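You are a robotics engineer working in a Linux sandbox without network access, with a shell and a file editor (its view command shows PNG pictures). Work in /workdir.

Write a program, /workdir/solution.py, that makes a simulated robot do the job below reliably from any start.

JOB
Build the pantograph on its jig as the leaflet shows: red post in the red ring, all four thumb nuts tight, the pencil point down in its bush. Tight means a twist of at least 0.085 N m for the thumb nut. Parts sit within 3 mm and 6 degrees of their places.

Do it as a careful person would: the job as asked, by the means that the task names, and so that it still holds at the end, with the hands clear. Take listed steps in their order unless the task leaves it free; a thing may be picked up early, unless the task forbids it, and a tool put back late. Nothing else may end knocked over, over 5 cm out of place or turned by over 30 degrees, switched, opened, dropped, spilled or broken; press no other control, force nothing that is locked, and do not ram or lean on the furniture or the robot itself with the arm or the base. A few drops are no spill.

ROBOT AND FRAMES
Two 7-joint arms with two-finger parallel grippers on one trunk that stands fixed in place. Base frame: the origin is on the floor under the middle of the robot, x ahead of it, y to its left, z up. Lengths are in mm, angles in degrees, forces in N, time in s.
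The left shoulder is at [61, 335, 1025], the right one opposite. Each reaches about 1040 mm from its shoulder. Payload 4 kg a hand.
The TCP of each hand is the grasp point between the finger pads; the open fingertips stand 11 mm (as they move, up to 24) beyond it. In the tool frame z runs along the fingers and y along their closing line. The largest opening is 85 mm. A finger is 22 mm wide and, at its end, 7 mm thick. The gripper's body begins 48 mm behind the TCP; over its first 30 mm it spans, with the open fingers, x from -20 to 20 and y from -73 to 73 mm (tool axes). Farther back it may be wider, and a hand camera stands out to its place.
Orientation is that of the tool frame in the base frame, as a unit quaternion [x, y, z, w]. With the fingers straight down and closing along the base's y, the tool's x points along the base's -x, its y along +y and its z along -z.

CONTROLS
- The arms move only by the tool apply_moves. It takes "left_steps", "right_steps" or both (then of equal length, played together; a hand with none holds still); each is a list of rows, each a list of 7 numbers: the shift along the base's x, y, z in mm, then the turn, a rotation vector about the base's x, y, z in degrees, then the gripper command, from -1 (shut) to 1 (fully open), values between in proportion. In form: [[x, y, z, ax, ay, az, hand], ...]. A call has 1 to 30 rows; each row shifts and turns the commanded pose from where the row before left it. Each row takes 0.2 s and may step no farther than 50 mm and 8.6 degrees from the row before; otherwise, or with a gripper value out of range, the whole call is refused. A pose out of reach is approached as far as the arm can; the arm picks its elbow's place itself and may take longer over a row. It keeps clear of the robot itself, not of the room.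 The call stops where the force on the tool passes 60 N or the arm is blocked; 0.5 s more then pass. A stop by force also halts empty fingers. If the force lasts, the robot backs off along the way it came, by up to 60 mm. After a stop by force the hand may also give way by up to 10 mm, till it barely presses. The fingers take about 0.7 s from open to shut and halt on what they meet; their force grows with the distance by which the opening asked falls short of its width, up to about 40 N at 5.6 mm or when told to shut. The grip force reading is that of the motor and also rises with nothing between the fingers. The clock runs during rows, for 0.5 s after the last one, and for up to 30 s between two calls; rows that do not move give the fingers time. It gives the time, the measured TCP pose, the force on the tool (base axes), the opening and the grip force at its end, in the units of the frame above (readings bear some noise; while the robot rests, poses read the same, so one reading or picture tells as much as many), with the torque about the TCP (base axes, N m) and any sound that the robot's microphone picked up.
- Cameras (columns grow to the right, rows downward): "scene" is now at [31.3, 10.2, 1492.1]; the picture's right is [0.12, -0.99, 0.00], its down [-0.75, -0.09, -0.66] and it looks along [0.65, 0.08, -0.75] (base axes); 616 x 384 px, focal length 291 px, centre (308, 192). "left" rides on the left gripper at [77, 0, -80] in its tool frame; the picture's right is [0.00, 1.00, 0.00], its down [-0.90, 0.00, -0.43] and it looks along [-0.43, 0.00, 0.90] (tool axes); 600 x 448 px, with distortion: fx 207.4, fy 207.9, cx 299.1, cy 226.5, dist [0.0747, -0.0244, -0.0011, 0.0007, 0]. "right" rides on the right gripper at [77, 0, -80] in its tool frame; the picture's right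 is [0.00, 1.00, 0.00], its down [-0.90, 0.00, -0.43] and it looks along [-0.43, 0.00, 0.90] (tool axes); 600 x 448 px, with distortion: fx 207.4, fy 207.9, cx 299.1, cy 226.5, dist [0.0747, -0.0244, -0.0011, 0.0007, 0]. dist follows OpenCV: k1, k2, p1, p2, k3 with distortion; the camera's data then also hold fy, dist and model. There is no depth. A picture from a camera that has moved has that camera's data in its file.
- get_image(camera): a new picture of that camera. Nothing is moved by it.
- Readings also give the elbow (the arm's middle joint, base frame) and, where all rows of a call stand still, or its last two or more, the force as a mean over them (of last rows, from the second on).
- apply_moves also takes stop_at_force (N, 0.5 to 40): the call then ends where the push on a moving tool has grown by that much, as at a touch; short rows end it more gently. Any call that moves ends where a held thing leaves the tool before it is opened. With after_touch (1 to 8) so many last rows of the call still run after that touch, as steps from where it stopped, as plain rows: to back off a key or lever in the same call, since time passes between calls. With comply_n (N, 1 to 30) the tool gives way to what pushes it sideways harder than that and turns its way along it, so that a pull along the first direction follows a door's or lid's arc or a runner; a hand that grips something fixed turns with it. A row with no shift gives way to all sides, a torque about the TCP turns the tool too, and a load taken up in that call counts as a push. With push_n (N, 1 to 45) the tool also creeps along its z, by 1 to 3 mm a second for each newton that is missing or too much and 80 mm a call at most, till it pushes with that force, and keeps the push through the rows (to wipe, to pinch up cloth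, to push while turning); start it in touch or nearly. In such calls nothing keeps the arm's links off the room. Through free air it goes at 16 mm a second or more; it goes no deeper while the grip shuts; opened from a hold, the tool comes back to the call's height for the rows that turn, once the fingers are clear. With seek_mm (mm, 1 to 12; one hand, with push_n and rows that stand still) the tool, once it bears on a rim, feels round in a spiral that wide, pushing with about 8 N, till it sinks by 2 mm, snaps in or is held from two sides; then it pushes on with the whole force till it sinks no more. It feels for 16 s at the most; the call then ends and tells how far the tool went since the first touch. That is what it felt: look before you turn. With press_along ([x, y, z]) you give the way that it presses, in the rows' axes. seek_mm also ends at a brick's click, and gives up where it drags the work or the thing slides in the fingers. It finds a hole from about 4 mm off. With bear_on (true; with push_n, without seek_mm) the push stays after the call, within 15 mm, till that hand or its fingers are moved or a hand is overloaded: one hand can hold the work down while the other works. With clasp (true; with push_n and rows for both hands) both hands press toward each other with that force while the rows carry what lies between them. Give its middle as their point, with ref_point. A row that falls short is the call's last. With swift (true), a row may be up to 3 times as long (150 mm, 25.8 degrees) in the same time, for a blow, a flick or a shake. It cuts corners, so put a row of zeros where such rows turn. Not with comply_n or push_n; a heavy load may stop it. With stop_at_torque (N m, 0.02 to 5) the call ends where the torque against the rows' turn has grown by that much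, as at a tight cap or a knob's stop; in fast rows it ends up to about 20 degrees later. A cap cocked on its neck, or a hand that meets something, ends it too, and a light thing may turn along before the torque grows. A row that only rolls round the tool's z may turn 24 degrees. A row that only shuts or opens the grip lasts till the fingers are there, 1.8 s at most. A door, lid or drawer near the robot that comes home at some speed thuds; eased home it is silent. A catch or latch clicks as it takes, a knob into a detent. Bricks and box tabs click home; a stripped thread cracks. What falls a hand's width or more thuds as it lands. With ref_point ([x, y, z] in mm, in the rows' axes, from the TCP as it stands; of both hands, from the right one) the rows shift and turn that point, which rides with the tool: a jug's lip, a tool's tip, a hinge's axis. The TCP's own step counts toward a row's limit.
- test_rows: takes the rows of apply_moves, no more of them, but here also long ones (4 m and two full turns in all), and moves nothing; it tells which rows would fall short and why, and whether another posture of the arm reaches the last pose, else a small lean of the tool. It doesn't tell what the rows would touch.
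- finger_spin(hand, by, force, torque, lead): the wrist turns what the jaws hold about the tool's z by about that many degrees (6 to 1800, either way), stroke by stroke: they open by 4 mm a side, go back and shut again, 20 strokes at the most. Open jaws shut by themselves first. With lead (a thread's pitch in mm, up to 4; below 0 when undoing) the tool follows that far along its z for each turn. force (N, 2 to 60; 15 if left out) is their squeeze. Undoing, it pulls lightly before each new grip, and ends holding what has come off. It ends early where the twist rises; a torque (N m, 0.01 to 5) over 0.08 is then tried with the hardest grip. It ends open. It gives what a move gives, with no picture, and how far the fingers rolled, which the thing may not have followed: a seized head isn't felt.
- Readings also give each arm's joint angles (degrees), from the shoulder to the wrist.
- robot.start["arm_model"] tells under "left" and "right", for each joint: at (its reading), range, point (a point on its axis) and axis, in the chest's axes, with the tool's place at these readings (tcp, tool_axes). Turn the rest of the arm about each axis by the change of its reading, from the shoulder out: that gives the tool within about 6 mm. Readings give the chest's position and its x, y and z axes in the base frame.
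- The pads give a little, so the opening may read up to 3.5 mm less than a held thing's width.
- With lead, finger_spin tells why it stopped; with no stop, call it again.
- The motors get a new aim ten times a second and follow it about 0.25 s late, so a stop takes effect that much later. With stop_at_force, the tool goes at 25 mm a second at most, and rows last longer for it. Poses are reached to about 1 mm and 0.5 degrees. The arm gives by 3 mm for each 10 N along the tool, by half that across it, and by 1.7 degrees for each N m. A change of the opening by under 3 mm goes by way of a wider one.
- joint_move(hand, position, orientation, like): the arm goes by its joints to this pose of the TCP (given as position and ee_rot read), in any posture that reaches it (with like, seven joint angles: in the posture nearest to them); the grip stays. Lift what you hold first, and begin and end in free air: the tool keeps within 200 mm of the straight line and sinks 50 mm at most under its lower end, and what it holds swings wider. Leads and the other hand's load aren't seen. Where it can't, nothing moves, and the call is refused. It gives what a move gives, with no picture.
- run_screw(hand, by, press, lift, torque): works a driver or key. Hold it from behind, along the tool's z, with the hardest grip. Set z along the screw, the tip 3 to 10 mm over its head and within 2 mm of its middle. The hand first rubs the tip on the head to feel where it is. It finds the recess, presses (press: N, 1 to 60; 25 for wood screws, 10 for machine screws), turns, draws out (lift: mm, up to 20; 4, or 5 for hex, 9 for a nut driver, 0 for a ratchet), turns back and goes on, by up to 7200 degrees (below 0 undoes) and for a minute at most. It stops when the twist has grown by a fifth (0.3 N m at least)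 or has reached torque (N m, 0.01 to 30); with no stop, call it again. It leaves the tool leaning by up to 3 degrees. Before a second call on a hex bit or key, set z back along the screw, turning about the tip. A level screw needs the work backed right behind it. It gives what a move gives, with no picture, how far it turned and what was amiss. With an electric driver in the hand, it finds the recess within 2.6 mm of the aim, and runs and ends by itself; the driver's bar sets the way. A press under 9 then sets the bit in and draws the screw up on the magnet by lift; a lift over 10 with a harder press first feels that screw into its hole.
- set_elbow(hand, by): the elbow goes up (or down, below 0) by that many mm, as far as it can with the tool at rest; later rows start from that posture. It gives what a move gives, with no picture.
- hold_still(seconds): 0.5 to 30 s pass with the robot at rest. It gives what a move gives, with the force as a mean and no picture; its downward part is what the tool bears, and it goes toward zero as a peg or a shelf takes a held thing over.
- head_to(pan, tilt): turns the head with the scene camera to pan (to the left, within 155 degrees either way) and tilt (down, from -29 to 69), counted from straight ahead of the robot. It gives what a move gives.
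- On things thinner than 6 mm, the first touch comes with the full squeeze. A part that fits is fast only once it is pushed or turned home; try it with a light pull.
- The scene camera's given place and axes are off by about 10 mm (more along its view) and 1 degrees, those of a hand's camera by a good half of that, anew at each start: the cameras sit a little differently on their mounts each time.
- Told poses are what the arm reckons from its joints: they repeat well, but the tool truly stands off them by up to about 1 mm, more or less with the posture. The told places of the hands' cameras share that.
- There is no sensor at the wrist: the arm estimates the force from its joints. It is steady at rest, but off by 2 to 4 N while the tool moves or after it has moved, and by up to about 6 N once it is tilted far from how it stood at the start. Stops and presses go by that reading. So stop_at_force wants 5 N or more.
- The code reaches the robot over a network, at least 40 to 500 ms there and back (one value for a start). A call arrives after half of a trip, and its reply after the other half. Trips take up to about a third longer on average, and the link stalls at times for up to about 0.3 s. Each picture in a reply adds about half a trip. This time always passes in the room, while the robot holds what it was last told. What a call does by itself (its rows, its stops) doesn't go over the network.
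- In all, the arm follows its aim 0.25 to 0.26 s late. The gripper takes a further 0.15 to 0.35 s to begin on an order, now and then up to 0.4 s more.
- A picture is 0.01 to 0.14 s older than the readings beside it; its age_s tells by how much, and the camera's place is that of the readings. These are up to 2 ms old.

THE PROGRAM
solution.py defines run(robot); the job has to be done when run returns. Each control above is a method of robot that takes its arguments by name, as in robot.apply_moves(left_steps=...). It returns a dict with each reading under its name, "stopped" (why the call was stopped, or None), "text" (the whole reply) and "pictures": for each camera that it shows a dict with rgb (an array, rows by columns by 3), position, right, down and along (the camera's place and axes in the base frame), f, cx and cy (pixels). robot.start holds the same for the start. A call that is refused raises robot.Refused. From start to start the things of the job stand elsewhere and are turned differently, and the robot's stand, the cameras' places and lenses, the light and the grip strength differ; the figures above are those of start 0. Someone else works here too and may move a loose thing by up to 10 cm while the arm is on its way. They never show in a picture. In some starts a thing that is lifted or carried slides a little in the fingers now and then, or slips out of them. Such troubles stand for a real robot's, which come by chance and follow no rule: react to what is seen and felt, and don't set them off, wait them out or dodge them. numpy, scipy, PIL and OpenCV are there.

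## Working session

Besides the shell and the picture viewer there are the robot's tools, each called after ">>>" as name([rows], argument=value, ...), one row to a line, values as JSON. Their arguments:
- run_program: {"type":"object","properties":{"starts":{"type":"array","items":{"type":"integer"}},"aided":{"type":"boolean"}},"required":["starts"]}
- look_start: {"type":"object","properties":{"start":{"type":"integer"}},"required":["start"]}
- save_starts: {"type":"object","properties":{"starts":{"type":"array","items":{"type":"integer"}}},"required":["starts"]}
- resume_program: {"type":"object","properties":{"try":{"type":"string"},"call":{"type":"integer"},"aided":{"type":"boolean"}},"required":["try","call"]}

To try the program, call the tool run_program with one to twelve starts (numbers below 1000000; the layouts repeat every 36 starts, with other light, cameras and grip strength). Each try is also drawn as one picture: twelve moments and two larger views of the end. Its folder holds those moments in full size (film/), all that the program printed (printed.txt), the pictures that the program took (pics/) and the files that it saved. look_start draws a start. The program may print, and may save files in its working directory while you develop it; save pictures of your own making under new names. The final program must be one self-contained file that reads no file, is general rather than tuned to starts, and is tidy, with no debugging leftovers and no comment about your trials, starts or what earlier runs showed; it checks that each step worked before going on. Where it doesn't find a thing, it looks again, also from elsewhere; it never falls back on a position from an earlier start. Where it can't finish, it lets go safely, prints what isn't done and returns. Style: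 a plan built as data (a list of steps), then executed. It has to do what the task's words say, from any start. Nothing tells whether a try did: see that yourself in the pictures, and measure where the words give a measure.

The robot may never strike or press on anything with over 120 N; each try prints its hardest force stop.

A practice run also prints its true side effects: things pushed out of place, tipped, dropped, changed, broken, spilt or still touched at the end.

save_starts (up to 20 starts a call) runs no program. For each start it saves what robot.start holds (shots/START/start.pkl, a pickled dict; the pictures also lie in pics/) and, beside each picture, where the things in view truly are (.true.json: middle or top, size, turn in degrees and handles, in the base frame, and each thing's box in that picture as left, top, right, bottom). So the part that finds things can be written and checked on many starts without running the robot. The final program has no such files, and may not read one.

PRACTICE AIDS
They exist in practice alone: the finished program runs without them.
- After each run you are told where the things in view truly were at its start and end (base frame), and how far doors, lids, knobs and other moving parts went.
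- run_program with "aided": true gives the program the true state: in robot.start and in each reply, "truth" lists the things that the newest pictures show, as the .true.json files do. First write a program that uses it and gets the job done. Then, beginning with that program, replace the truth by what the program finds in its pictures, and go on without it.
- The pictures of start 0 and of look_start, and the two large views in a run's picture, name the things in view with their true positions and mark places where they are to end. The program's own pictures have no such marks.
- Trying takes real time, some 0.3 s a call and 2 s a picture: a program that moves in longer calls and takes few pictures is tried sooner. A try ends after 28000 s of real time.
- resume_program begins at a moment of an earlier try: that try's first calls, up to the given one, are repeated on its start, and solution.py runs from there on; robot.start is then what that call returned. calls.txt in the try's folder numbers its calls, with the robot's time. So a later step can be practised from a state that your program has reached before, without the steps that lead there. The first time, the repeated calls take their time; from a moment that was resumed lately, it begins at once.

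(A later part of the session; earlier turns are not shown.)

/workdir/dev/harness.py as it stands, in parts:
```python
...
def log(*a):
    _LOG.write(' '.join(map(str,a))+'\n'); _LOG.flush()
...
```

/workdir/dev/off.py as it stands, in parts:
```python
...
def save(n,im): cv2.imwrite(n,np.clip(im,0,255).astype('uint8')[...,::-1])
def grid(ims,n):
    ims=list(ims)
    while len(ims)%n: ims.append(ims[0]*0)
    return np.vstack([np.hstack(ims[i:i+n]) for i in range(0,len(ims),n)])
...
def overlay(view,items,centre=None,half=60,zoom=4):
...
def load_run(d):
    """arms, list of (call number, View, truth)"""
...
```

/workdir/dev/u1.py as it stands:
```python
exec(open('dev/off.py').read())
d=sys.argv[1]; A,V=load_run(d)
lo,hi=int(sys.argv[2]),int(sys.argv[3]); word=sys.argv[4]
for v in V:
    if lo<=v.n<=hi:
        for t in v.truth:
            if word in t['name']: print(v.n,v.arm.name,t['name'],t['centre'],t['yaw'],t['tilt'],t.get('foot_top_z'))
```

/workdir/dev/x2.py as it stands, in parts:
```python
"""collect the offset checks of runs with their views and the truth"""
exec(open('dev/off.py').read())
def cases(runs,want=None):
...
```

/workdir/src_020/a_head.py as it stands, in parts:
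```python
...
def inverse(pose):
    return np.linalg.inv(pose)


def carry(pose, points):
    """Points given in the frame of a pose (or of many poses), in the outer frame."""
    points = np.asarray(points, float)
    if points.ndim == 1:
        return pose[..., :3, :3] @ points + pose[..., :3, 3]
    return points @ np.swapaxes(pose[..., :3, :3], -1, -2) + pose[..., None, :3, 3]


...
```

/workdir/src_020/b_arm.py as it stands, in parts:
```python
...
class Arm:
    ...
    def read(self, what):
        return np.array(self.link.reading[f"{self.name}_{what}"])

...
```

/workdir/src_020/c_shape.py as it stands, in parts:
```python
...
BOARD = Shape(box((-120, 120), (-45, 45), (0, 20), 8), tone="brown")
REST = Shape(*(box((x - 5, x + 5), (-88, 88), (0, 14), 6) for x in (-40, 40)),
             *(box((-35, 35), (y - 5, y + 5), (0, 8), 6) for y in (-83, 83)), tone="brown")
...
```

>>> run_program(starts=[63,66,70,72,73,74,77,79,82,83], aided=true)

```text
start 63: the program ran to its end; ended at 1109 s after 468 calls; force stops 0; side effects: none; picture: runs/021_start63/film.png
truly, at the start (base frame, mm): black post middle [728.0, -180.0, 758.0], turned -127.0 degrees; black post middle [776.0, -189.0, 758.0], turned -72.0 degrees; black post middle [807.0, -150.0, 758.0], turned 49.0 degrees; red tracer post middle [573.0, -167.0, 742.0], turned -20.0 degrees; plain long bar middle [706.0, 452.0, 752.0], turned 167.0 degrees; short bar middle [696.0, 408.0, 752.0], turned 167.0 degrees; short bar middle [686.0, 363.0, 752.0], turned 167.0 degrees; long bar with bush middle [724.0, 496.0, 759.0], turned 167.0 degrees; short yellow pencil middle [782.0, -68.0, 782.0], turned -92.0 degrees; thumb nut middle [584.0, -33.0, 761.0], turned -92.0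 degrees; thumb nut middle [634.0, -35.0, 761.0], turned -92.0 degrees; thumb nut middle [684.0, -37.0, 761.0], turned -92.0 degrees; thumb nut middle [734.0, -39.0, 761.0], turned -92.0 degrees; fittings board middle [683.0, -62.0, 748.0], turned -92.0 degrees; bar rest middle [701.0, 430.0, 742.0], turned -103.0 degrees
truly, at the end (base frame, mm): black post middle [769.0, 142.0, 762.0], turned -90.0 degrees; black post middle [684.0, 89.0, 762.0], turned -93.0 degrees; black post middle [684.0, 195.0, 762.0], turned 90.0 degrees; plain long bar middle [684.0, 195.0, 766.0], turned 148.0 degrees; short bar middle [642.0, 169.0, 772.0], turned -148.0 degrees; short bar middle [642.0, 116.0, 766.0], turned 148.0 degrees; long bar with bush middle [685.0, 89.0, 779.0], turned -148.0 degrees; short yellow pencil middle [600.0, 36.0, 795.0], turned -87.0 degrees; thumb nut middle [684.0, 89.0, 782.0], turned -63.0 degrees; thumb nut middle [600.0, 142.0, 782.0], turned -82.0 degrees; thumb nut middle [684.0, -37.0, 761.0], turned -93.0 degrees; thumb nut middle [734.0, -39.0, 761.0], turned -93.0 degrees; bar rest middle [701.0, 430.0, 742.0], turned -103.0 degrees
[142] ot, the left post and the far post: the plain long bar does not go in.
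[187]  post and the far post: something is in the way of the plain long bar.
[233]  post and the far post: something is in the way of the plain long bar.
[468] The pantograph is built.

start 66: the program ran to its end; ended at 970 s after 358 calls; force stops 0; side effects: none; picture: runs/021_start66/film.png
truly, at the start (base frame, mm): black post middle [546.0, -24.0, 758.0], turned -81.0 degrees; black post middle [617.0, -355.0, 758.0], turned 91.0 degrees; black post middle [684.0, -319.0, 758.0], turned -21.0 degrees; red tracer post middle [555.0, -95.0, 742.0], turned 48.0 degrees; plain long bar middle [698.0, 292.0, 752.0], turned -171.0 degrees; short bar middle [705.0, 247.0, 752.0], turned -171.0 degrees; short bar middle [712.0, 201.0, 752.0], turned -171.0 degrees; long bar with bush middle [699.0, 339.0, 759.0], turned -171.0 degrees; short yellow pencil middle [793.0, -208.0, 782.0], turned -90.0 degrees; thumb nut middle [595.0, -181.0, 761.0], turned -90.0 degrees; thumb nut middle [645.0, -181.0, 761.0], turned -90.0 degrees; thumb nut middle [695.0, -181.0, 761.0], turned -90.0 degrees; thumb nut middle [745.0, -181.0, 761.0], turned -90.0 degrees; fittings board middle [695.0, -206.0, 748.0], turned -90.0 degrees; bar rest middle [701.0, 270.0, 742.0], turned -81.0 degrees
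truly, at the end (base frame, mm): black post middle [546.0, -24.0, 758.0], turned -81.0 degrees; black post middle [617.0, -355.0, 758.0], turned 91.0 degrees; black post middle [684.0, -319.0, 758.0], turned -21.0 degrees; red tracer post middle [600.0, 7.0, 764.0], turned 0.0 degrees; plain long bar middle [698.0, 292.0, 752.0], turned -171.0 degrees; short bar middle [705.0, 247.0, 752.0], turned -171.0 degrees; short bar middle [712.0, 201.0, 752.0], turned -171.0 degrees; long bar with bush middle [699.0, 339.0, 759.0], turned -171.0 degrees; short yellow pencil middle [793.0, -208.0, 782.0], turned -90.0 degrees; thumb nut middle [595.0, -181.0, 761.0], turned -90.0 degrees; thumb nut middle [645.0, -181.0, 761.0], turned -90.0 degrees; thumb nut middle [695.0, -181.0, 761.0], turned -90.0 degrees; thumb nut middle [745.0, -181.0, 761.0], turned -90.0 degrees; bar rest middle [701.0, 270.0, 742.0], turned -81.0 degrees; fittings board middle [695.0, -206.0, 748.0], turned -90.0 degrees
[78] post in the red ring: the red post is not rightly between the fingers.
[130]  the red post in the red ring: the red post does not sit in its place.
[163]  to set the red post in the red ring: no loose red post is to be seen.
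[198]  to set the red post in the red ring: no loose red post is to be seen.
[241]  to set the red post in the red ring: no loose red post is to be seen.
[283]  to set the red post in the red ring: no loose red post is to be seen.
[318]  to set the red post in the red ring: no loose red post is to be seen.
[354]  to set the red post in the red ring: no loose red post is to be seen.
[358] b nut tight on the right post; set the pencil in the bush, point down.

start 70: the program ran to its end; ended at 2057 s after 853 calls; force stops 0; side effects: none; picture: runs/021_start70/film.png
truly, at the start (base frame, mm): black post middle [488.0, 184.0, 758.0], turned -145.0 degrees; black post middle [571.0, -228.0, 758.0], turned -123.0 degrees; black post middle [494.0, 7.0, 758.0], turned -3.0 degrees; red tracer post middle [705.0, -283.0, 742.0], turned -70.0 degrees; plain long bar middle [624.0, 364.0, 752.0], turned -172.0 degrees; short bar middle [630.0, 318.0, 752.0], turned -172.0 degrees; short bar middle [637.0, 273.0, 752.0], turned -172.0 degrees; long bar with bush middle [626.0, 410.0, 759.0], turned -172.0 degrees; short yellow pencil middle [723.0, -138.0, 782.0], turned -90.0 degrees; thumb nut middle [524.0, -111.0, 761.0], turned -90.0 degrees; thumb nut middle [574.0, -111.0, 761.0], turned -90.0 degrees; thumb nut middle [624.0, -111.0, 761.0], turned -90.0 degrees; thumb nut middle [674.0, -111.0, 761.0], turned -90.0 degrees; fittings board middle [624.0, -136.0, 748.0], turned -90.0 degrees; bar rest middle [627.0, 341.0, 742.0], turned -82.0 degrees
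truly, at the end (base frame, mm): black post middle [698.0, 72.0, 762.0], turned -90.0 degrees; black post middle [625.0, 364.0, 742.0], turned 179.0 degrees; plain long bar middle [613.0, 125.0, 766.0], turned 148.0 degrees; short bar middle [572.0, 97.0, 772.0], turned -149.0 degrees; short bar middle [572.0, 45.0, 766.0], turned 148.0 degrees; long bar with bush middle [614.0, 17.0, 779.0], turned -147.0 degrees; short yellow pencil middle [530.0, -37.0, 795.0], turned -81.0 degrees; thumb nut middle [614.0, 18.0, 782.0], turned -25.0 degrees; thumb nut middle [529.0, 71.0, 782.0], turned -80.0 degrees; thumb nut middle [624.0, -111.0, 761.0], turned -90.0 degrees; thumb nut middle [674.0, -111.0, 761.0], turned -90.0 degrees; bar rest middle [627.0, 341.0, 742.0], turned -82.0 degrees; fittings board middle [624.0, -136.0, 748.0], turned -90.0 degrees
[163] in the left pocket: the black post is not rightly between the fingers.
[256] t a black post in the right pocket: no loose black post is to be seen.
[325] t a black post in the right pocket: no loose black post is to be seen.
[390]  post and the far post: something is in the way of the plain long bar.
[468]  bar on the red post and the right post: the short bar does not go in.
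[519] r on the red post and the left post: no loose short bar is to be seen.
[553] he red post and the left post: there is no room to grip the short bar.
[719]  nut tight on the right post: the thumb nut does not sit in its place.
[853] The pantograph is built.

start 72: the program ran to its end; ended at 1624 s after 743 calls; force stops 0; side effects: none; picture: runs/021_start72/film.png
truly, at the start (base frame, mm): black post middle [697.0, -283.0, 758.0], turned -75.0 degrees; black post middle [814.0, -196.0, 758.0], turned -178.0 degrees; black post middle [618.0, -70.0, 758.0], turned -61.0 degrees; red tracer post middle [617.0, -266.0, 742.0], turned -170.0 degrees; plain long bar middle [696.0, 370.0, 752.0], turned -173.0 degrees; short bar middle [701.0, 324.0, 752.0], turned -173.0 degrees; short bar middle [706.0, 278.0, 752.0], turned -173.0 degrees; long bar with bush middle [698.0, 416.0, 759.0], turned -173.0 degrees; short yellow pencil middle [784.0, -158.0, 782.0], turned -89.0 degrees; thumb nut middle [585.0, -135.0, 761.0], turned -89.0 degrees; thumb nut middle [635.0, -134.0, 761.0], turned -89.0 degrees; thumb nut middle [685.0, -133.0, 761.0], turned -89.0 degrees; thumb nut middle [735.0, -132.0, 761.0], turned -89.0 degrees; fittings board middle [685.0, -158.0, 748.0], turned -89.0 degrees
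truly, at the end (base frame, mm): black post middle [769.0, 71.0, 762.0], turned 0.0 degrees; black post middle [684.0, 124.0, 762.0], turned 180.0 degrees; plain long bar middle [684.0, 124.0, 766.0], turned 148.0 degrees; short bar middle [700.0, -35.0, 768.0], turned 145.0 degrees; short bar middle [666.0, 43.0, 771.0], turned -95.0 degrees; long bar with bush middle [746.0, -61.0, 771.0], turned -66.0 degrees; thumb nut middle [634.0, -134.0, 761.0], turned -89.0 degrees; bar rest middle [698.0, 347.0, 742.0], turned -83.0 degrees
[231] t bar on the red post and the left post: the short bar does not go in.
[388] t on the right post: the thumb nut is not rightly between the fingers.
[536]  to set the pencil in the bush, point down: the pencil does not go in.
[577] set the pencil in the bush, point down: no loose pencil is to be seen.
[605] set the pencil in the bush, point down: no loose pencil is to be seen.
[632] set the pencil in the bush, point down: no loose pencil is to be seen.
[659] set the pencil in the bush, point down: no loose pencil is to be seen.
[686] set the pencil in the bush, point down: no loose pencil is to be seen.
[713] set the pencil in the bush, point down: no loose pencil is to be seen.
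[740] set the pencil in the bush, point down: no loose pencil is to be seen.
[743] Not done: set the pencil in the bush, point down.

start 73: the program ran to its end; ended at 2049 s after 799 calls; force stops 0; side effects: none; picture: runs/021_start73/film.png
truly, at the start (base frame, mm): black post middle [743.0, -263.0, 758.0], turned -20.0 degrees; black post middle [614.0, -241.0, 758.0], turned 36.0 degrees; black post middle [616.0, -68.0, 758.0], turned 150.0 degrees; red tracer post middle [690.0, -207.0, 742.0], turned -20.0 degrees; plain long bar middle [704.0, 366.0, 752.0], turned 175.0 degrees; short bar middle [700.0, 320.0, 752.0], turned 175.0 degrees; short bar middle [697.0, 274.0, 752.0], turned 175.0 degrees; long bar with bush middle [716.0, 411.0, 759.0], turned 175.0 degrees; short yellow pencil middle [793.0, -138.0, 782.0], turned -90.0 degrees; thumb nut middle [594.0, -111.0, 761.0], turned -90.0 degrees; thumb nut middle [644.0, -111.0, 761.0], turned -90.0 degrees; thumb nut middle [694.0, -111.0, 761.0], turned -90.0 degrees; thumb nut middle [744.0, -111.0, 761.0], turned -90.0 degrees; fittings board middle [694.0, -136.0, 748.0], turned -90.0 degrees; bar rest middle [702.0, 343.0, 742.0], turned -95.0 degrees
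truly, at the end (base frame, mm): black post middle [684.0, 124.0, 762.0], turned 90.0 degrees; plain long bar middle [684.0, 124.0, 766.0], turned 148.0 degrees; short bar middle [642.0, 97.0, 772.0], turned -148.0 degrees; short bar middle [642.0, 45.0, 766.0], turned 148.0 degrees; long bar with bush middle [684.0, 19.0, 779.0], turned -149.0 degrees; short yellow pencil middle [684.0, -72.0, 739.0], turned 85.0 degrees; thumb nut middle [598.0, -7.0, 759.0], turned -76.0 degrees; thumb nut middle [599.0, 72.0, 782.0], turned -75.0 degrees; bar rest middle [702.0, 343.0, 742.0], turned -95.0 degrees
[128] in the left pocket: the black post is not rightly between the fingers.
[243] d the far post: the plain long bar is not rightly between the fingers.
[355] ht on the ring post: the thumb nut is not rightly between the fingers.
[451] t on the right post: the thumb nut is not rightly between the fingers.
[552]  to set the pencil in the bush, point down: the pencil does not go in.
[634]  pencil in the bush, point down: the pencil does not sit in its place.
[661] e pencil in the bush, point down: there is no room to grip the pencil.
[688] e pencil in the bush, point down: there is no room to grip the pencil.
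[715] e pencil in the bush, point down: there is no room to grip the pencil.
[742] e pencil in the bush, point down: there is no room to grip the pencil.
[769] e pencil in the bush, point down: there is no room to grip the pencil.
[796] e pencil in the bush, point down: there is no room to grip the pencil.
[799] Not done: set the pencil in the bush, point down.

start 74: the program ran to its end; ended at 1034 s after 448 calls; force stops 0; side effects: none; picture: runs/021_start74/film.png
truly, at the start (base frame, mm): black post middle [765.0, -195.0, 758.0], turned -78.0 degrees; black post middle [571.0, 2.0, 758.0], turned 52.0 degrees; black post middle [734.0, -162.0, 758.0], turned 163.0 degrees; red tracer post middle [545.0, -199.0, 742.0], turned 80.0 degrees; plain long bar middle [697.0, 445.0, 752.0], turned -179.0 degrees; short bar middle [697.0, 399.0, 752.0], turned -179.0 degrees; short bar middle [698.0, 353.0, 752.0], turned -179.0 degrees; long bar with bush middle [704.0, 491.0, 759.0], turned -179.0 degrees; short yellow pencil middle [793.0, -67.0, 782.0], turned -90.0 degrees; thumb nut middle [594.0, -40.0, 761.0], turned -90.0 degrees; thumb nut middle [644.0, -40.0, 761.0], turned -90.0 degrees; thumb nut middle [694.0, -40.0, 761.0], turned -90.0 degrees; thumb nut middle [744.0, -40.0, 761.0], turned -90.0 degrees; fittings board middle [694.0, -65.0, 748.0], turned -90.0 degrees; bar rest middle [697.0, 422.0, 742.0], turned -89.0 degrees
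truly, at the end (base frame, mm): black post middle [684.0, 89.0, 762.0], turned -93.0 degrees; black post middle [769.0, 142.0, 762.0], turned -180.0 degrees; black post middle [684.0, 195.0, 762.0], turned 90.0 degrees; plain long bar middle [684.0, 195.0, 766.0], turned 148.0 degrees; short bar middle [642.0, 168.0, 772.0], turned -148.0 degrees; short bar middle [642.0, 115.0, 766.0], turned 148.0 degrees; long bar with bush middle [684.0, 89.0, 779.0], turned -148.0 degrees; thumb nut middle [590.0, 55.0, 759.0], turned 143.0 degrees; thumb nut middle [600.0, 142.0, 782.0], turned -76.0 degrees; thumb nut middle [684.0, 89.0, 782.0], turned -76.0 degrees; thumb nut middle [744.0, -40.0, 761.0], turned -90.0 degrees; bar rest middle [697.0, 422.0, 742.0], turned -89.0 degrees
[68] post in the red ring: the red post is not rightly between the fingers.
[251] ht on the ring post: the thumb nut is not rightly between the fingers.
[448] The pantograph is built.

start 77: the program ran to its end; ended at 1432 s after 655 calls; force stops 0; side effects: none; picture: runs/021_start77/film.png
truly, at the start (base frame, mm): black post middle [702.0, -175.0, 758.0], turned -58.0 degrees; black post middle [630.0, -121.0, 758.0], turned -120.0 degrees; black post middle [727.0, -140.0, 758.0], turned -103.0 degrees; red tracer post middle [644.0, -168.0, 742.0], turned 23.0 degrees; plain long bar middle [626.0, 443.0, 752.0], turned 160.0 degrees; short bar middle [610.0, 400.0, 752.0], turned 160.0 degrees; short bar middle [594.0, 357.0, 752.0], turned 160.0 degrees; long bar with bush middle [650.0, 483.0, 759.0], turned 160.0 degrees; short yellow pencil middle [722.0, -67.0, 782.0], turned -90.0 degrees; thumb nut middle [524.0, -40.0, 761.0], turned -90.0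 degrees; thumb nut middle [574.0, -40.0, 761.0], turned -90.0 degrees; thumb nut middle [624.0, -40.0, 761.0], turned -90.0 degrees; thumb nut middle [674.0, -40.0, 761.0], turned -90.0 degrees; bar rest middle [618.0, 421.0, 742.0], turned -110.0 degrees; fittings board middle [624.0, -65.0, 748.0], turned -90.0 degrees; leaflet middle [848.0, 177.0, 868.0], turned -90.0 degrees
truly, at the end (base frame, mm): black post middle [613.0, 195.0, 762.0], turned 0.0 degrees; black post middle [615.0, 99.0, 765.0], turned -90.0 degrees; red tracer post middle [529.0, 142.0, 762.0], turned -180.0 degrees; plain long bar middle [614.0, 196.0, 766.0], turned 148.0 degrees; short bar middle [611.0, 400.0, 752.0], turned 160.0 degrees; short bar middle [598.0, 362.0, 752.0], turned 159.0 degrees; long bar with bush middle [650.0, 484.0, 759.0], turned 160.0 degrees; short yellow pencil middle [722.0, -67.0, 782.0], turned -90.0 degrees; thumb nut middle [524.0, -40.0, 761.0], turned -90.0 degrees; thumb nut middle [574.0, -40.0, 761.0], turned -90.0 degrees; bar rest middle [619.0, 422.0, 742.0], turned -110.0 degrees
[123]  in the far pocket: the black post is not rightly between the fingers.
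[223] t a black post in the right pocket: no loose black post is to be seen.
[272] ck post in the right pocket: the black post does not sit in its place.
[327] red post and the right post: something is in the way of the short bar.
[373] red post and the right post: something is in the way of the short bar.
[418] red post and the right post: something is in the way of the short bar.
[463] red post and the right post: something is in the way of the short bar.
[509] red post and the right post: something is in the way of the short bar.
[554] red post and the right post: something is in the way of the short bar.
[599] red post and the right post: something is in the way of the short bar.
[645] red post and the right post: something is in the way of the short bar.
[655] b nut tight on the right post; set the pencil in the bush, point down.

start 79: the program ran to its end; ended at 867 s after 386 calls; force stops 0; side effects: none; picture: runs/021_start79/film.png
truly, at the start (base frame, mm): black post middle [557.0, 128.0, 758.0], turned -161.0 degrees; black post middle [756.0, -199.0, 758.0], turned -94.0 degrees; black post middle [657.0, -166.0, 758.0], turned 123.0 degrees; red tracer post middle [557.0, -146.0, 742.0], turned 124.0 degrees; plain long bar middle [698.0, 455.0, 752.0], turned -169.0 degrees; short bar middle [707.0, 409.0, 752.0], turned -169.0 degrees; short bar middle [717.0, 364.0, 752.0], turned -169.0 degrees; long bar with bush middle [697.0, 501.0, 759.0], turned -169.0 degrees; short yellow pencil middle [789.0, -84.0, 782.0], turned -96.0 degrees; thumb nut middle [594.0, -37.0, 761.0], turned -96.0 degrees; thumb nut middle [643.0, -42.0, 761.0], turned -96.0 degrees; thumb nut middle [693.0, -47.0, 761.0], turned -96.0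 degrees; thumb nut middle [743.0, -52.0, 761.0], turned -96.0 degrees; fittings board middle [691.0, -72.0, 748.0], turned -96.0 degrees; bar rest middle [703.0, 432.0, 742.0], turned -79.0 degrees
truly, at the end (base frame, mm): black post middle [769.0, 142.0, 762.0], turned -180.0 degrees; black post middle [684.0, 89.0, 762.0], turned -93.0 degrees; black post middle [684.0, 195.0, 762.0], turned 180.0 degrees; plain long bar middle [685.0, 194.0, 766.0], turned 148.0 degrees; short bar middle [642.0, 115.0, 766.0], turned 148.0 degrees; short bar middle [642.0, 168.0, 772.0], turned -148.0 degrees; long bar with bush middle [685.0, 89.0, 779.0], turned -148.0 degrees; thumb nut middle [600.0, 142.0, 782.0], turned -85.0 degrees; thumb nut middle [684.0, 89.0, 782.0], turned -83.0 degrees; thumb nut middle [693.0, -47.0, 761.0], turned -96.0 degrees; thumb nut middle [743.0, -52.0, 761.0], turned -96.0 degrees; bar rest middle [703.0, 432.0, 742.0], turned -79.0 degrees
[102]  in the far pocket: the black post is not rightly between the fingers.
[386] The pantograph is built.

start 82: the program ran to its end; ended at 1439 s after 500 calls; force stops 0; side effects: none; picture: runs/021_start82/film.png
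truly, at the start (base frame, mm): black post middle [569.0, -275.0, 758.0], turned 171.0 degrees; black post middle [656.0, -361.0, 758.0], turned 88.0 degrees; black post middle [682.0, -322.0, 758.0], turned -158.0 degrees; red tracer post middle [484.0, 45.0, 742.0], turned -23.0 degrees; plain long bar middle [628.0, 317.0, 752.0], turned -174.0 degrees; short bar middle [633.0, 272.0, 752.0], turned -174.0 degrees; short bar middle [638.0, 226.0, 752.0], turned -174.0 degrees; long bar with bush middle [632.0, 364.0, 759.0], turned -174.0 degrees; short yellow pencil middle [723.0, -208.0, 782.0], turned -90.0 degrees; thumb nut middle [524.0, -181.0, 761.0], turned -90.0 degrees; thumb nut middle [574.0, -181.0, 761.0], turned -90.0 degrees; thumb nut middle [624.0, -181.0, 761.0], turned -90.0 degrees; thumb nut middle [674.0, -181.0, 761.0], turned -90.0 degrees; fittings board middle [624.0, -206.0, 748.0], turned -90.0 degrees; bar rest middle [631.0, 295.0, 742.0], turned -84.0 degrees
truly, at the end (base frame, mm): black post middle [569.0, -275.0, 758.0], turned 171.0 degrees; black post middle [656.0, -361.0, 758.0], turned 88.0 degrees; black post middle [682.0, -322.0, 758.0], turned -158.0 degrees; red tracer post middle [529.0, 7.0, 764.0], turned -180.0 degrees; plain long bar middle [628.0, 317.0, 752.0], turned -174.0 degrees; short bar middle [633.0, 272.0, 752.0], turned -174.0 degrees; short bar middle [638.0, 226.0, 752.0], turned -174.0 degrees; long bar with bush middle [632.0, 364.0, 759.0], turned -174.0 degrees; short yellow pencil middle [723.0, -208.0, 782.0], turned -90.0 degrees; thumb nut middle [524.0, -181.0, 761.0], turned -90.0 degrees; thumb nut middle [574.0, -181.0, 761.0], turned -90.0 degrees; thumb nut middle [624.0,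 -181.0, 761.0], turned -90.0 degrees; thumb nut middle [674.0, -181.0, 761.0], turned -90.0 degrees; bar rest middle [631.0, 295.0, 742.0], turned -84.0 degrees; fittings board middle [624.0, -206.0, 748.0], turned -90.0 degrees
[117]  the red post in the red ring: the red post does not sit in its place.
[171]  to set the red post in the red ring: no loose red post is to be seen.
[220]  to set the red post in the red ring: no loose red post is to be seen.
[291]  to set the red post in the red ring: no loose red post is to be seen.
[341]  to set the red post in the red ring: no loose red post is to be seen.
[390]  to set the red post in the red ring: no loose red post is to be seen.
[438]  to set the red post in the red ring: no loose red post is to be seen.
[497]  to set the red post in the red ring: no loose red post is to be seen.
[500] b nut tight on the right post; set the pencil in the bush, point down.

start 83: the program ran to its end; ended at 1160 s after 525 calls; force stops 0; side effects: none; picture: runs/021_start83/film.png
truly, at the start (base frame, mm): black post middle [600.0, -216.0, 758.0], turned 64.0 degrees; black post middle [679.0, -290.0, 758.0], turned -152.0 degrees; black post middle [571.0, -67.0, 758.0], turned 124.0 degrees; red tracer post middle [736.0, -236.0, 742.0], turned -164.0 degrees; plain long bar middle [685.0, 370.0, 752.0], turned 178.0 degrees; short bar middle [684.0, 324.0, 752.0], turned 178.0 degrees; short bar middle [682.0, 278.0, 752.0], turned 178.0 degrees; long bar with bush middle [695.0, 416.0, 759.0], turned 178.0 degrees; short yellow pencil middle [790.0, -144.0, 782.0], turned -91.0 degrees; thumb nut middle [591.0, -115.0, 761.0], turned -91.0 degrees; thumb nut middle [641.0, -115.0, 761.0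], turned -91.0 degrees; thumb nut middle [691.0, -116.0, 761.0], turned -91.0 degrees; thumb nut middle [741.0, -117.0, 761.0], turned -91.0 degrees; fittings board middle [691.0, -141.0, 748.0], turned -91.0 degrees
truly, at the end (base frame, mm): black post middle [769.0, 71.0, 762.0], turned 90.0 degrees; black post middle [684.0, 18.0, 762.0], turned 177.0 degrees; black post middle [685.0, 124.0, 762.0], turned 90.0 degrees; plain long bar middle [685.0, 124.0, 766.0], turned 148.0 degrees; short bar middle [642.0, 45.0, 766.0], turned 148.0 degrees; short bar middle [642.0, 98.0, 772.0], turned -148.0 degrees; long bar with bush middle [684.0, 18.0, 779.0], turned -148.0 degrees; short yellow pencil middle [599.0, -34.0, 795.0], turned -70.0 degrees; thumb nut middle [600.0, 71.0, 782.0], turned -82.0 degrees; thumb nut middle [641.0, -115.0, 761.0], turned -91.0 degrees; thumb nut middle [691.0, -116.0, 761.0], turned -91.0 degrees; thumb nut middle [684.0, 18.0, 782.0], turned -74.0 degrees; bar rest middle [685.0, 347.0, 742.0], turned -92.0 degrees
[223] the right post: something is in the way of the long bar with the bush.
[370] t on the right post: the thumb nut is not rightly between the fingers.
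[525] The pantograph is built.
```

```bash
cd /workdir; cat > dev/lg.sh <<'E'
#!/bin/bash
# lg.sh run from-call to-call : events only
awk -v a=$2 -v b=$3 '/^  #/{n=substr($1,2)+0; next} n>=a && n<=b && !/SEEN (BOARD|REST)/ && !/FIT confirm/{print n": "$0}' runs/$1/log.txt | grep -E -v "${4:-XXXX}" | cut -c1-170 | sed 's/  */ /g'
E
chmod +x dev/lg.sh; dev/lg.sh 021_start66 55 165 "SEEN (.*BAR|NUT|PENCIL)"; echo; dev/lg.sh 021_start82 55 172 "SEEN (.*BAR|NUT|PENCIL)"; for s in 66 82; do python3 dev/u1.py runs/021_start$s 105 135 red | uniq -f2; done
```

```text
62: CLOSER RED_POST 0.42 [-44.4 -95.1 -11.1] tilt 90
69: SEEN BLACK_POST 0.66 [-53.8 -24.5 4.8] tilt 0
69: SEEN BLACK_POST 0.57 [ 18.2 -355.4 4.7] tilt 0
69: SEEN BLACK_POST 0.55 [ 84.8 -319.3 4.7] tilt 0
69: SEEN RED_POST 0.47 [-44. -95.1 -11. ] tilt 90
69: PICK RED_POST 0.47 [-44. -95.1 -11. ] tilt 90 left cost 11.6 w7 final False tool [-57.75 -82.75 9.63] -> [ 85.12 136.81 27.65] lean 15>15
77: felt False [-55.83 -84.36 9.64]
78: PRINT Trying to set the red post in the red ring: the red post is not rightly between the fingers.
80: TASK 1 set the red post in the red ring AGAIN
84: OFFSET RED_POST False fit 0.42 None
84: SURVEY
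105: CLOSER RED_POST 0.49 [-43.5 -94.8 -11.7] tilt 90
111: SEEN BLACK_POST 0.60 [ 84.7 -319.4 4.7] tilt 0
111: SEEN BLACK_POST 0.55 [ 18.4 -355.1 4.7] tilt 0
111: SEEN BLACK_POST 0.51 [-53.1 -24.3 4.7] tilt 0
111: SEEN RED_POST 0.49 [-43.9 -95.3 -10.7] tilt 80
111: PICK RED_POST 0.49 [-43.9 -95.3 -10.7] tilt 80 right cost 8.3 w14 final True tool [-52.73 -88.8 14.87] -> [ -0. -23.45 28.73] lean 43>38
117: felt False [-51.64 -90.22 14.84]
118: PUT RED_POST 0.49 [-42.7 -96.4 -10.7] tilt 80 right cost 8.3 w14 final True tool [-51.66 -90.19 14.87] -> [ -0. -23.45 28.73] lean 43>38
122: felt False [ 0.01 -23.47 28.27]
130: OFFSET RED_POST False fit 0.3 None
130: PRINT Trying to set the red post in the red ring: the red post does not sit in its place.
132: TASK 1 set the red post in the red ring AGAIN
136: OFFSET RED_POST False fit 0.25 None
136: SURVEY
157: CLOSER BLACK_POST 0.34 [145.7 332.2 0.2] tilt 90
163: SEEN BLACK_POST 0.61 [ 18.6 -355.2 4.7] tilt 0
163: SEEN BLACK_POST 0.55 [-53.1 -24.4 4.7] tilt 0
163: SEEN BLACK_POST 0.52 [ 84.9 -319.3 4.8] tilt 0
163: SEEN BLACK_POST 0.38 [123.4 323.7 4.7] tilt 0
163: PRINT Trying to set the red post in the red ring: no loose red post is to be seen.
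165: TASK 1 set the red post in the red ring AGAIN

61: CLOSER PENCIL 0.69 [ 194.5 -209.1 29.7] tilt 3
68: CLOSER RED_POST 0.47 [-45.2 45.9 -11.8] tilt 90
76: CLOSER BLACK_POST 0.44 [ 41.3 -274.8 4.5] tilt 0
84: SEEN BLACK_POST 0.50 [ 128.4 -361.7 4.7] tilt 0
84: SEEN BLACK_POST 0.48 [ 154.2 -322.8 4.7] tilt 0
84: SEEN RED_POST 0.51 [-45.1 45.4 -11. ] tilt 90
84: SEEN BLACK_POST 0.62 [ 41.3 -274.5 4.8] tilt 0
84: PICK RED_POST 0.51 [-45.1 45.4 -11. ] tilt 90 left cost 9.2 w14 final False tool [-54.76 22.51 10.59] -> [ 26.21 -41.65 28.6 ] lean 22>23
91: felt False [-54.54 22.39 10.6 ]
92: PUT RED_POST 0.51 [-44.7 45.2 -11. ] tilt 90 left cost 9.2 w14 final False tool [-54.52 22.37 10.58] -> [ 26.21 -41.65 28.6 ] lean 22>23
96: felt False [ 26.19 -41.7 28.15]
98: PICK RED_POST 0.51 [ 4.7 -54.1 7. ] tilt 90 left cost 4.0 w14 final True tool [ -9.19 -62.09 24.96] -> [ 0. 17.96 27.29] lean 53>38
103: felt False [ -9.79 -63.29 24.93]
104: PUT RED_POST 0.51 [ 4.1 -55.1 7. ] tilt 90 left cost 4.0 w14 final True tool [ -9.77 -63.26 24.94] -> [ 0. 17.96 27.29] lean 52>38
108: felt True [ 0.03 17.93 33.2 ]
109: SEEK [-0.47 25.1 25.4 ]
117: OFFSET RED_POST False fit 0.31 None
117: PRINT Trying to set the red post in the red ring: the red post does not sit in its place.
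119: TASK 1 set the red post in the red ring AGAIN
125: OFFSET RED_POST False fit 0.28 None
125: SURVEY
146: CLOSER PENCIL 0.63 [ 194.9 -208. 30.3] tilt 3
152: CLOSER BLACK_POST 0.39 [ 285.8 -178.8 -15. ] tilt 90
159: CLOSER BLACK_POST 0.37 [ 316.8 -189.6 7.4] tilt 90
165: CLOSER BLACK_POST 0.34 [ 318.7 -184.2 -6.4] tilt 83
171: SEEN BLACK_POST 0.57 [ 154.7 -322.5 4.7] tilt 0
171: SEEN BLACK_POST 0.56 [ 128.6 -361.9 4.7] tilt 0
171: SEEN BLACK_POST 0.49 [ 40.9 -275. 4.8] tilt 0
171: PRINT Trying to set the red post in the red ring: no loose red post is to be seen.
105 right red tracer post [556.0, -94.0, 742.0] 47.0 90 [735.0, 749.0]
120 right red tracer post [600.0, 1.0, 784.0] 3.0 10 [761.0, 808.0]
127 right red tracer post [600.0, 7.0, 764.0] 0.0 37 [741.0, 786.0]
106 left red tracer post [529.0, -1.0, 782.0] 180.0 3 [759.0, 805.0]
114 left red tracer post [529.0, 7.0, 764.0] -180.0 37 [741.0, 786.0]
```

```bash
cd /workdir; python3 - <<'E'
exec(open('dev/off.py').read())
ims=[]
for d,ns in (('runs/021_start66',(114,120,127,129)),('runs/021_start82',(100,106,114,116))):
    A,V=load_run(d)
    for v in V:
        if v.n in ns:
            t=[t for t in v.truth if 'red' in t['name']][0]
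            im=overlay(v,[],carry(inverse(v.arm.origin),t['centre']),55,4); cv2.putText(im,str(v.n),(5,20),0,.7,(255,0,0),2); ims.append(im)
save('m.png',grid(ims,4))
E
sed -n '/^PUT RED_POST/,/OFFSET/p' runs/021_start66/log.txt | head -9| cut -c1-150; grep -A2 "felt True" runs/021_start82/log.txt | sed -n '/33.2/,+2p' | cut -c1-330
```

```text
PUT RED_POST 0.49 [-42.7 -96.4 -10.7] tilt 80 right cost 8.3 w14 final True tool [-51.66 -90.19  14.87] -> [ -0.   -23.45  28.73] lean 43>38
  #119 apply r t304.8 T780 [599.9, -23.1, 797.8] sw 37.5 -0.6 tw -90.3 F [2.4, 0.7, 0.3] Tz -0.07 w 14.0 22.2 j7 72.4
  #120 pic right
  #121 apply r t306.0 T782 [599.8, -23.0, 797.8] sw 37.5 -0.1 tw -90.4 F [2.6, 1.6, 0.1] Tz -0.15 w 14.0 21.9 j7 72.2
  #122 apply r t308.5 T784 [600.1, -22.9, 782.3] sw 37.4 -0.1 tw -90.3 F [0.8, 0.8, 2.7] Tz 0.04 w 14.0 21.9 j7 72.9
   felt False [  0.01 -23.47  28.27]
  #123 apply r t309.7 T784 [599.8, -22.5, 781.1] sw 37.5 -0.2 tw -90.4 F [0.9, 1.0, 0.1] Tz -0.11 w 26.1 0.0 j7 72.9
  #124 apply r t311.8 T785 [599.3, -22.7, 826.0] sw 37.5 -0.2 tw -90.4 F [1.4, 1.2, -1.2] Tz -0.01 w 26.1 0.1 j7 71.2
  #125 set_e r t314.4 T787 [599.6, -22.6, 826.0] sw 37.5 -0.0 tw -90.3 F [-0.2, 0.9, 0.0] Tz -0.17 w 26.1 0.1 j7 103.4 right hand out of reach, approa
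   felt True [ 0.03 17.93 33.2 ]
  #109 apply l t299.4 T683 [528.2, 25.3, 778.7] sw -40.8 -0.6 tw 90.0 F [2.5, 0.2, 0.9] Tz 0.10 w 14.0 30.0 j7 66.1 the left tool went since the first touch: [-0.8, 6.8, -7.7] stopped in row 2 (left hand): it sank and bears again, or is held from two sides;  is now the measured one
   SEEK [-0.47 25.1  25.4 ]
```

View /workdir/m.png

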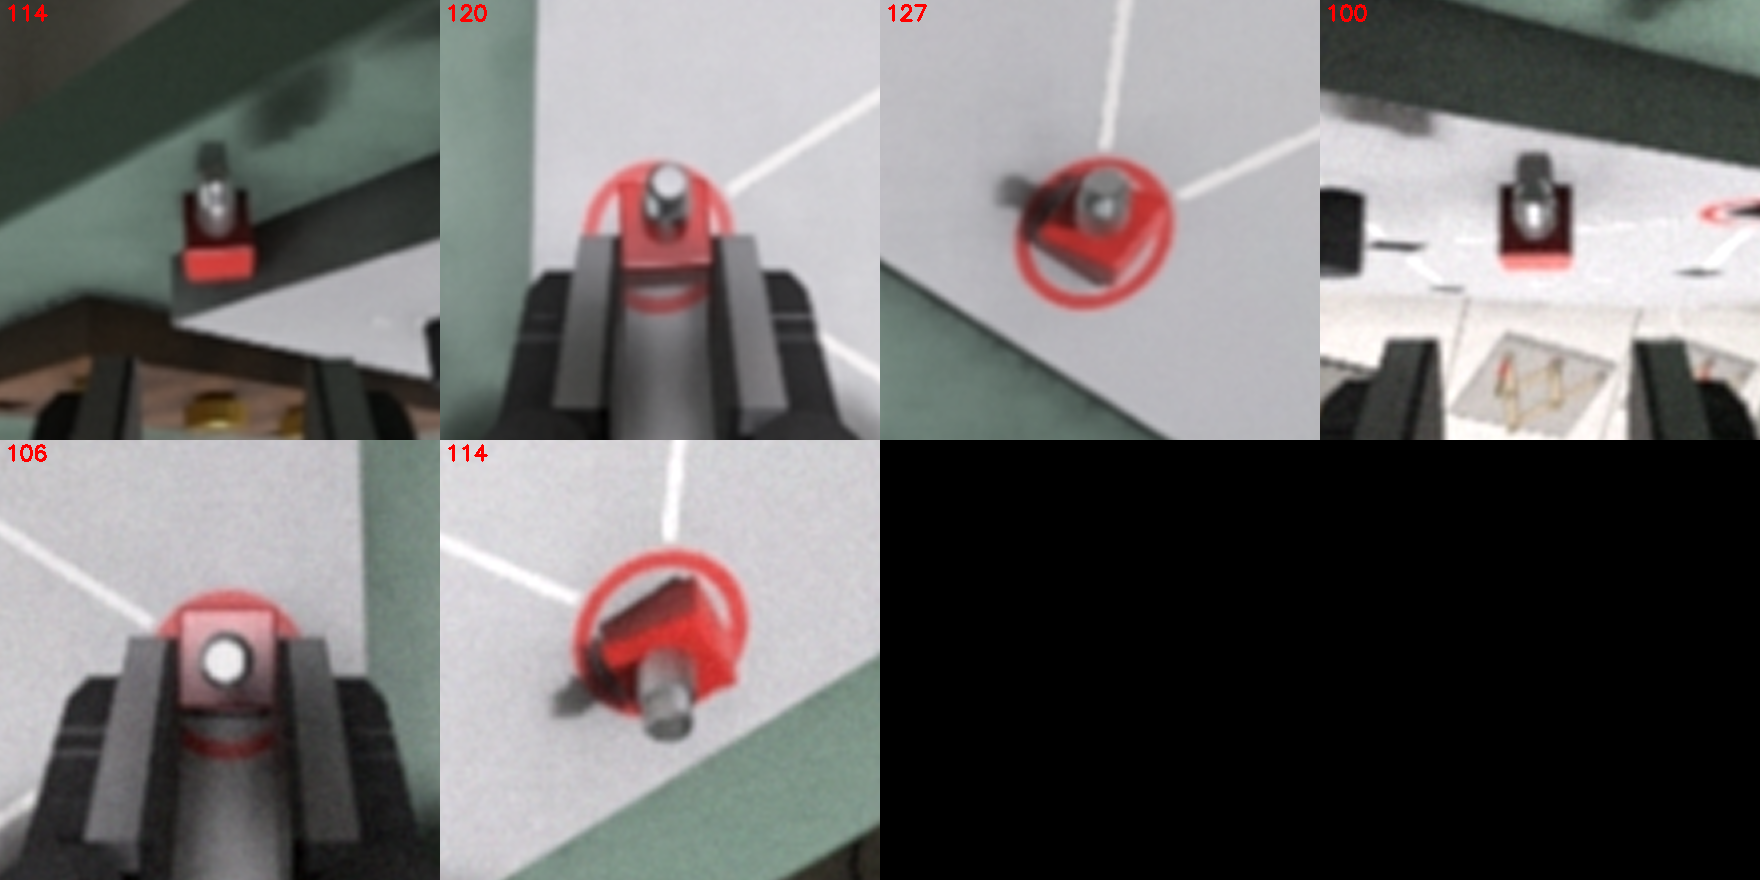

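```bash
cd /workdir; dev/lg.sh 021_start72 515 580 "SEEN (BOARD)"; sed -n '/^PUT PENCIL/,/SURVEY/p' runs/021_start72/log.txt | head -22 | cut -c1-200; python3 dev/u1.py runs/021_start72 530 548 encil;  python3 dev/u1.py runs/021_start72 530 548 bush
```

```text
517: TWIST 20 0.14 (-83.0, 782.0)
524: OFFSET NUT True fit 0.96 [-0.15 0.02 1.03 -0.1 -0. 0.11]
524: TASK 13 set the pencil in the bush, point down 
524: PICK PENCIL 0.89 [ 185.4 -228.7 30.4] tilt 4 right cost 0.2 w7.8 final True tool [ 181.85 -231.74 76.64] -> [ -1.51 -106.87 88.93] lean 11>8
530: felt False [ 182.58 -231.65 76.6 ]
531: FAULT slide [ 0.84 -0.54 0. ]
531: PUT PENCIL 0.89 [ 186.1 -228.5 30.4] tilt 4 right cost 0.2 w7.8 final True tool [ 182.6 -231.66 76.64] -> [ 8.11 -113.04 88.52] lean 11>8
535: felt True [ 8.14 -112.99 102.61]
536: SEEK [ 8. -114.49 96.21]
536: PRINT Trying to set the pencil in the bush, point down: the pencil does not go in.
537: PUT PENCIL 0.89 [ 186.1 -228.5 30.4] tilt 4 right cost 100.2 w7 final False tool [ 182.6 -231.66 76.64] -> [ 182.6 -231.66 76.64] lean 11>11
541: felt True [ 182.63 -231.65 90.71]
545: TASK 13 set the pencil in the bush, point down AGAIN
549: OFFSET PENCIL False fit 0.08 None
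549: SURVEY
570: CLOSER NUT 0.64 [ 67. -75. 38.] tilt 13
577: SEEN NUT 0.71 [ 136.1 -203.3 8.1] tilt 0
577: SEEN NUT 0.81 [ 67. -74.8 37.3] tilt 16
577: PRINT Trying to set the pencil in the bush, point down: no loose pencil is to be seen.
579: TASK 13 set the pencil in the bush, point down AGAIN
PUT PENCIL 0.89 [ 186.1 -228.5   30.4] tilt 4 right cost 0.2 w7.8 final True tool [ 182.6  -231.66   76.64] -> [   8.11 -113.04   88.52] lean 11>8
  #532 apply r t1196.4 T2268 [607.3, -41.2, 884.1] sw 8.5 0.9 tw -151.3 F [-1.2, 0.4, -1.8] Tz 0.00 w 7.2 24.0 j7 6.2
  #533 pic right
  #534 apply r t1197.6 T2270 [607.5, -41.4, 883.8] sw 8.4 0.9 tw -150.7 F [0.0, 0.4, -2.3] Tz 0.00 w 7.2 24.2 j7 6.6
  #535 apply r t1202.1 T2278 [607.0, -41.7, 855.4] sw 8.4 0.8 tw -150.7 F [-1.3, -0.3, 0.3] Tz -0.16 w 7.2 23.5 j7 7.1 stopped in row 19 (right hand): FORCE;  now lies on the row's line, as far along 
   felt True [   8.14 -112.99  102.61]
  #536 apply r t1219.3 T2302 [606.7, -43.1, 849.0] sw 8.5 0.6 tw -150.7 F [-2.6, 0.1, 5.7] Tz -0.13 w 7.2 23.6 j7 7.1 the right tool went since the first touch: [-0.3, -1.2, -5.9]
   SEEK [   8.   -114.49   96.21]
PRINT Trying to set the pencil in the bush, point down: the pencil does not go in.
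  #537 apply r t1220.1 T2303 [606.7, -43.3, 849.0] sw 8.5 0.7 tw -150.7 F [-2.4, -0.3, 5.4] Tz -0.14 w 7.2 23.8 j7 7.1
PUT PENCIL 0.89 [ 186.1 -228.5   30.4] tilt 4 right cost 100.2 w7 final False tool [ 182.6  -231.66   76.64] -> [ 182.6  -231.66   76.64] lean 11>11
  #538 apply r t1224.2 T2310 [780.8, -162.2, 845.7] sw 5.6 -9.2 tw -162.6 F [-0.6, -0.1, -1.4] Tz 0.02 w 7.2 23.8 j7 7.0
  #539 pic right
  #540 apply r t1225.4 T2312 [780.7, -161.1, 848.2] sw 5.5 -9.4 tw -162.6 F [-0.5, 0.6, -2.7] Tz -0.01 w 7.2 23.6 j7 6.9
  #541 apply r t1227.4 T2315 [780.2, -160.9, 843.5] sw 5.2 -9.5 tw -162.6 F [-0.8, 0.0, -2.3] Tz -0.29 w 7.2 24.1 j7 6.8 stopped in row 7 (right hand): FORCE;  now lies on the row's line, as far along
   felt True [ 182.63 -231.65   90.71]
  #542 apply r t1228.7 T2316 [780.5, -161.9, 844.5] sw 5.2 -9.5 tw -162.6 F [0.3, -0.2, -2.0] Tz -0.31 w 19.2 0.0 j7 6.8
  #543 apply r t1230.7 T2317 [780.5, -161.9, 889.9] sw 5.2 -9.5 tw -162.6 F [0.0, -0.4, -1.7] Tz -0.22 w 19.2 0.1 j7 6.4
  #544 apply r t1232.1 T2318 [780.5, -161.9, 889.8] sw 5.2 -9.5 tw -162.6 F [0.3, -0.9, -2.9] Tz -0.26 w 25.3 0.0 j7 6.4
  #545 apply r t1233.0 T2318 [780.5, -161.9, 889.8] sw 5.2 -9.5 tw -162.6 F [0.2, -0.9, -3.3] Tz -0.26 w 25.3 0.1 j7 6.4
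TASK 13 set the pencil in the bush, point down AGAIN
  #546 apply r t1236.6 T2320 [507.9, 36.7, 858.2] sw 7.0 -12.9 tw -152.2 F [0.8, 0.9, -2.1] Tz 0.00 w 85.1 0.0 j7 -14.9
533 right short yellow pencil [602.0, -37.0, 837.0] -79.0 9 [794.0, 880.0]
539 right short yellow pencil [781.0, -160.0, 801.0] -85.0 3 [758.0, 843.0]
533 right long bar with bush [684.0, 18.0, 779.0] -148.0 0 [769.0, 789.0]
539 right long bar with bush [739.0, -68.0, 774.0] -66.0 14 [754.0, 794.0]
547 right long bar with bush [746.0, -61.0, 771.0] -66.0 27 [753.0, 790.0]
```

```bash
cd /workdir; dev/lg.sh 021_start77 100 330 "SEEN (.*BAR|NUT|PENCIL)|felt False"
```

```text
109: OFFSET RED_POST True fit 0.74 [-0.01 -0.04 -0.76 -0.07 0.26 -1.92]
109: TASK 2 set a black post in the far pocket 
109: PICK BLACK_POST 0.47 [ 100.2 -263.4 4.7] tilt 0 right cost 2.6 w14 final True tool [ 94.03 -273.57 25.36] -> [157.68 0. 29.37] lean 22>23
116: PUT BLACK_POST 0.47 [ 100.2 -263.8 4.7] tilt 0 right cost 2.6 w14 final True tool [ 93.87 -273.95 25.37] -> [157.68 0. 29.37] lean 22>23
118: FAULT drop at row 14 of 17
123: PRINT Trying to set a black post in the far pocket: the black post is not rightly between the fingers.
126: TASK 2 set a black post in the far pocket AGAIN
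131: OFFSET BLACK_POST False fit 0.41 None
131: SURVEY
152: CLOSER BLACK_POST 0.42 [ 64.2 295.1 -10.3] tilt 52
160: CLOSER BLACK_POST 0.37 [ 88. 324.5 -1.8] tilt 83
168: CLOSER BLACK_POST 0.36 [ 39.8 366.4 -14.9] tilt 90
176: CLOSER BLACK_POST 0.35 [ 58.6 351. -2.8] tilt 84
185: SEEN BLACK_POST 0.58 [ 172.1 -317.9 4.8] tilt 0
185: SEEN BLACK_POST 0.48 [ 197.3 -282.9 4.7] tilt 0
185: PICK BLACK_POST 0.48 [ 197.3 -282.9 4.7] tilt 0 right cost 2.6 w14 final True tool [ 191.2 -282.17 24.51] -> [163.45 0. 28.51] lean 23>23
197: PUT BLACK_POST 0.48 [ 197.7 -283.3 4.7] tilt 0 right cost 2.6 w14 final True tool [ 191.58 -282.64 24.51] -> [163.45 0. 28.51] lean 23>23
207: OFFSET BLACK_POST True fit 0.75 [-0.2 -0.11 -0.61 0.19 -0.29 1.25]
207: TASK 3 set a black post in the left pocket 
207: PICK BLACK_POST 0.58 [ 172.1 -317.9 4.8] tilt 0 right cost 1.6 w14 final True tool [ 168.49 -311.66 23.26] -> [77.56 53. 27.26] lean 15>15
213: PUT BLACK_POST 0.58 [ 171.8 -317.9 4.7] tilt 0 right cost 1.6 w14 final True tool [ 168.09 -311.73 23.26] -> [77.56 53. 27.26] lean 15>15
223: OFFSET BLACK_POST True fit 0.77 [-0.08 -0.19 -0.42 0.43 -0.39 0.11]
223: TASK 4 set a black post in the right pocket 
223: PRINT Trying to set a black post in the right pocket: no loose black post is to be seen.
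225: TASK 4 set a black post in the right pocket AGAIN
229: OFFSET BLACK_POST False fit 0.41 None
229: SURVEY
250: SEEN BLACK_POST 0.60 [137.9 9.2 7. ] tilt 90
250: PICK BLACK_POST 0.60 [137.9 9.2 7. ] tilt 90 left cost 5.9 w14 final True tool [128.35 20.52 27. ] -> [ 84.8 -32.97 26.06] lean 38>53
256: FAULT slide [ 0.98 -0.19 0. ]
256: PUT BLACK_POST 0.60 [136.9 10.2 7. ] tilt 90 left cost 5.9 w14 final True tool [127.37 21.53 27. ] -> [ 90.51 -34.08 26.38] lean 38>52
262: felt True [ 90.53 -34.1 34.9 ]
263: SEEK [ 86.32 -30.16 28. ]
272: OFFSET BLACK_POST False fit 0.53 [ 1.46 0.9 1.61 -1.93 -4.48 -1.3 ]
272: PRINT Trying to set a black post in the right pocket: the black post does not sit in its place.
274: TASK 4 set a black post in the right pocket AGAIN
279: OFFSET BLACK_POST True fit 0.51 [ 0.93 1.89 2.16 1.65 -2.59 -1.26]
279: TASK 5 lay the plain long bar on the pivot, the left post and the far post 
279: SURVEY
300: PICK LONG_BAR 0.94 [ 98. 300.1 0.2] tilt 0 left cost 0.1 w20 final True tool [102.64 298.31 19.28] -> [89.04 50.35 32.11] lean 0>0
307: PUT LONG_BAR 0.94 [ 98.1 300.8 0.2] tilt 0 left cost 0.1 w20 final True tool [102.75 299.02 19.27] -> [89.04 50.35 32.11] lean 0>0
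317: OFFSET LONG_BAR True fit 0.97 [ 0.08 0.16 0.04 -0.1 -0.02 -0.05]
317: TASK 6 lay a short bar on the red post and the right post 
317: PICK SHORT_BAR 0.95 [ 65.8 213.8 0.1] tilt 0 left cost 0.1 w20 final True tool [ 70.47 212.08 19.25] -> [ 46.64 -29.15 32.11] lean 0>0
323: PUT SHORT_BAR 0.95 [ 66.8 213.8 0.1] tilt 0 left cost 0.1 w20 final True tool [ 71.44 212.08 19.26] -> [ 46.64 -29.15 32.11] lean 0>0
327: felt True [ 46.65 -29.15 38.4 ]
327: PRINT Trying to lay a short bar on the red post and the right post: something is in the way of the short bar.
328: PUT SHORT_BAR 0.95 [ 66.8 213.8 0.1] tilt 0 left cost 100.1 w20 final False tool [ 71.44 212.08 19.26] -> [ 71.44 212.08 19.26] lean 0>0
```

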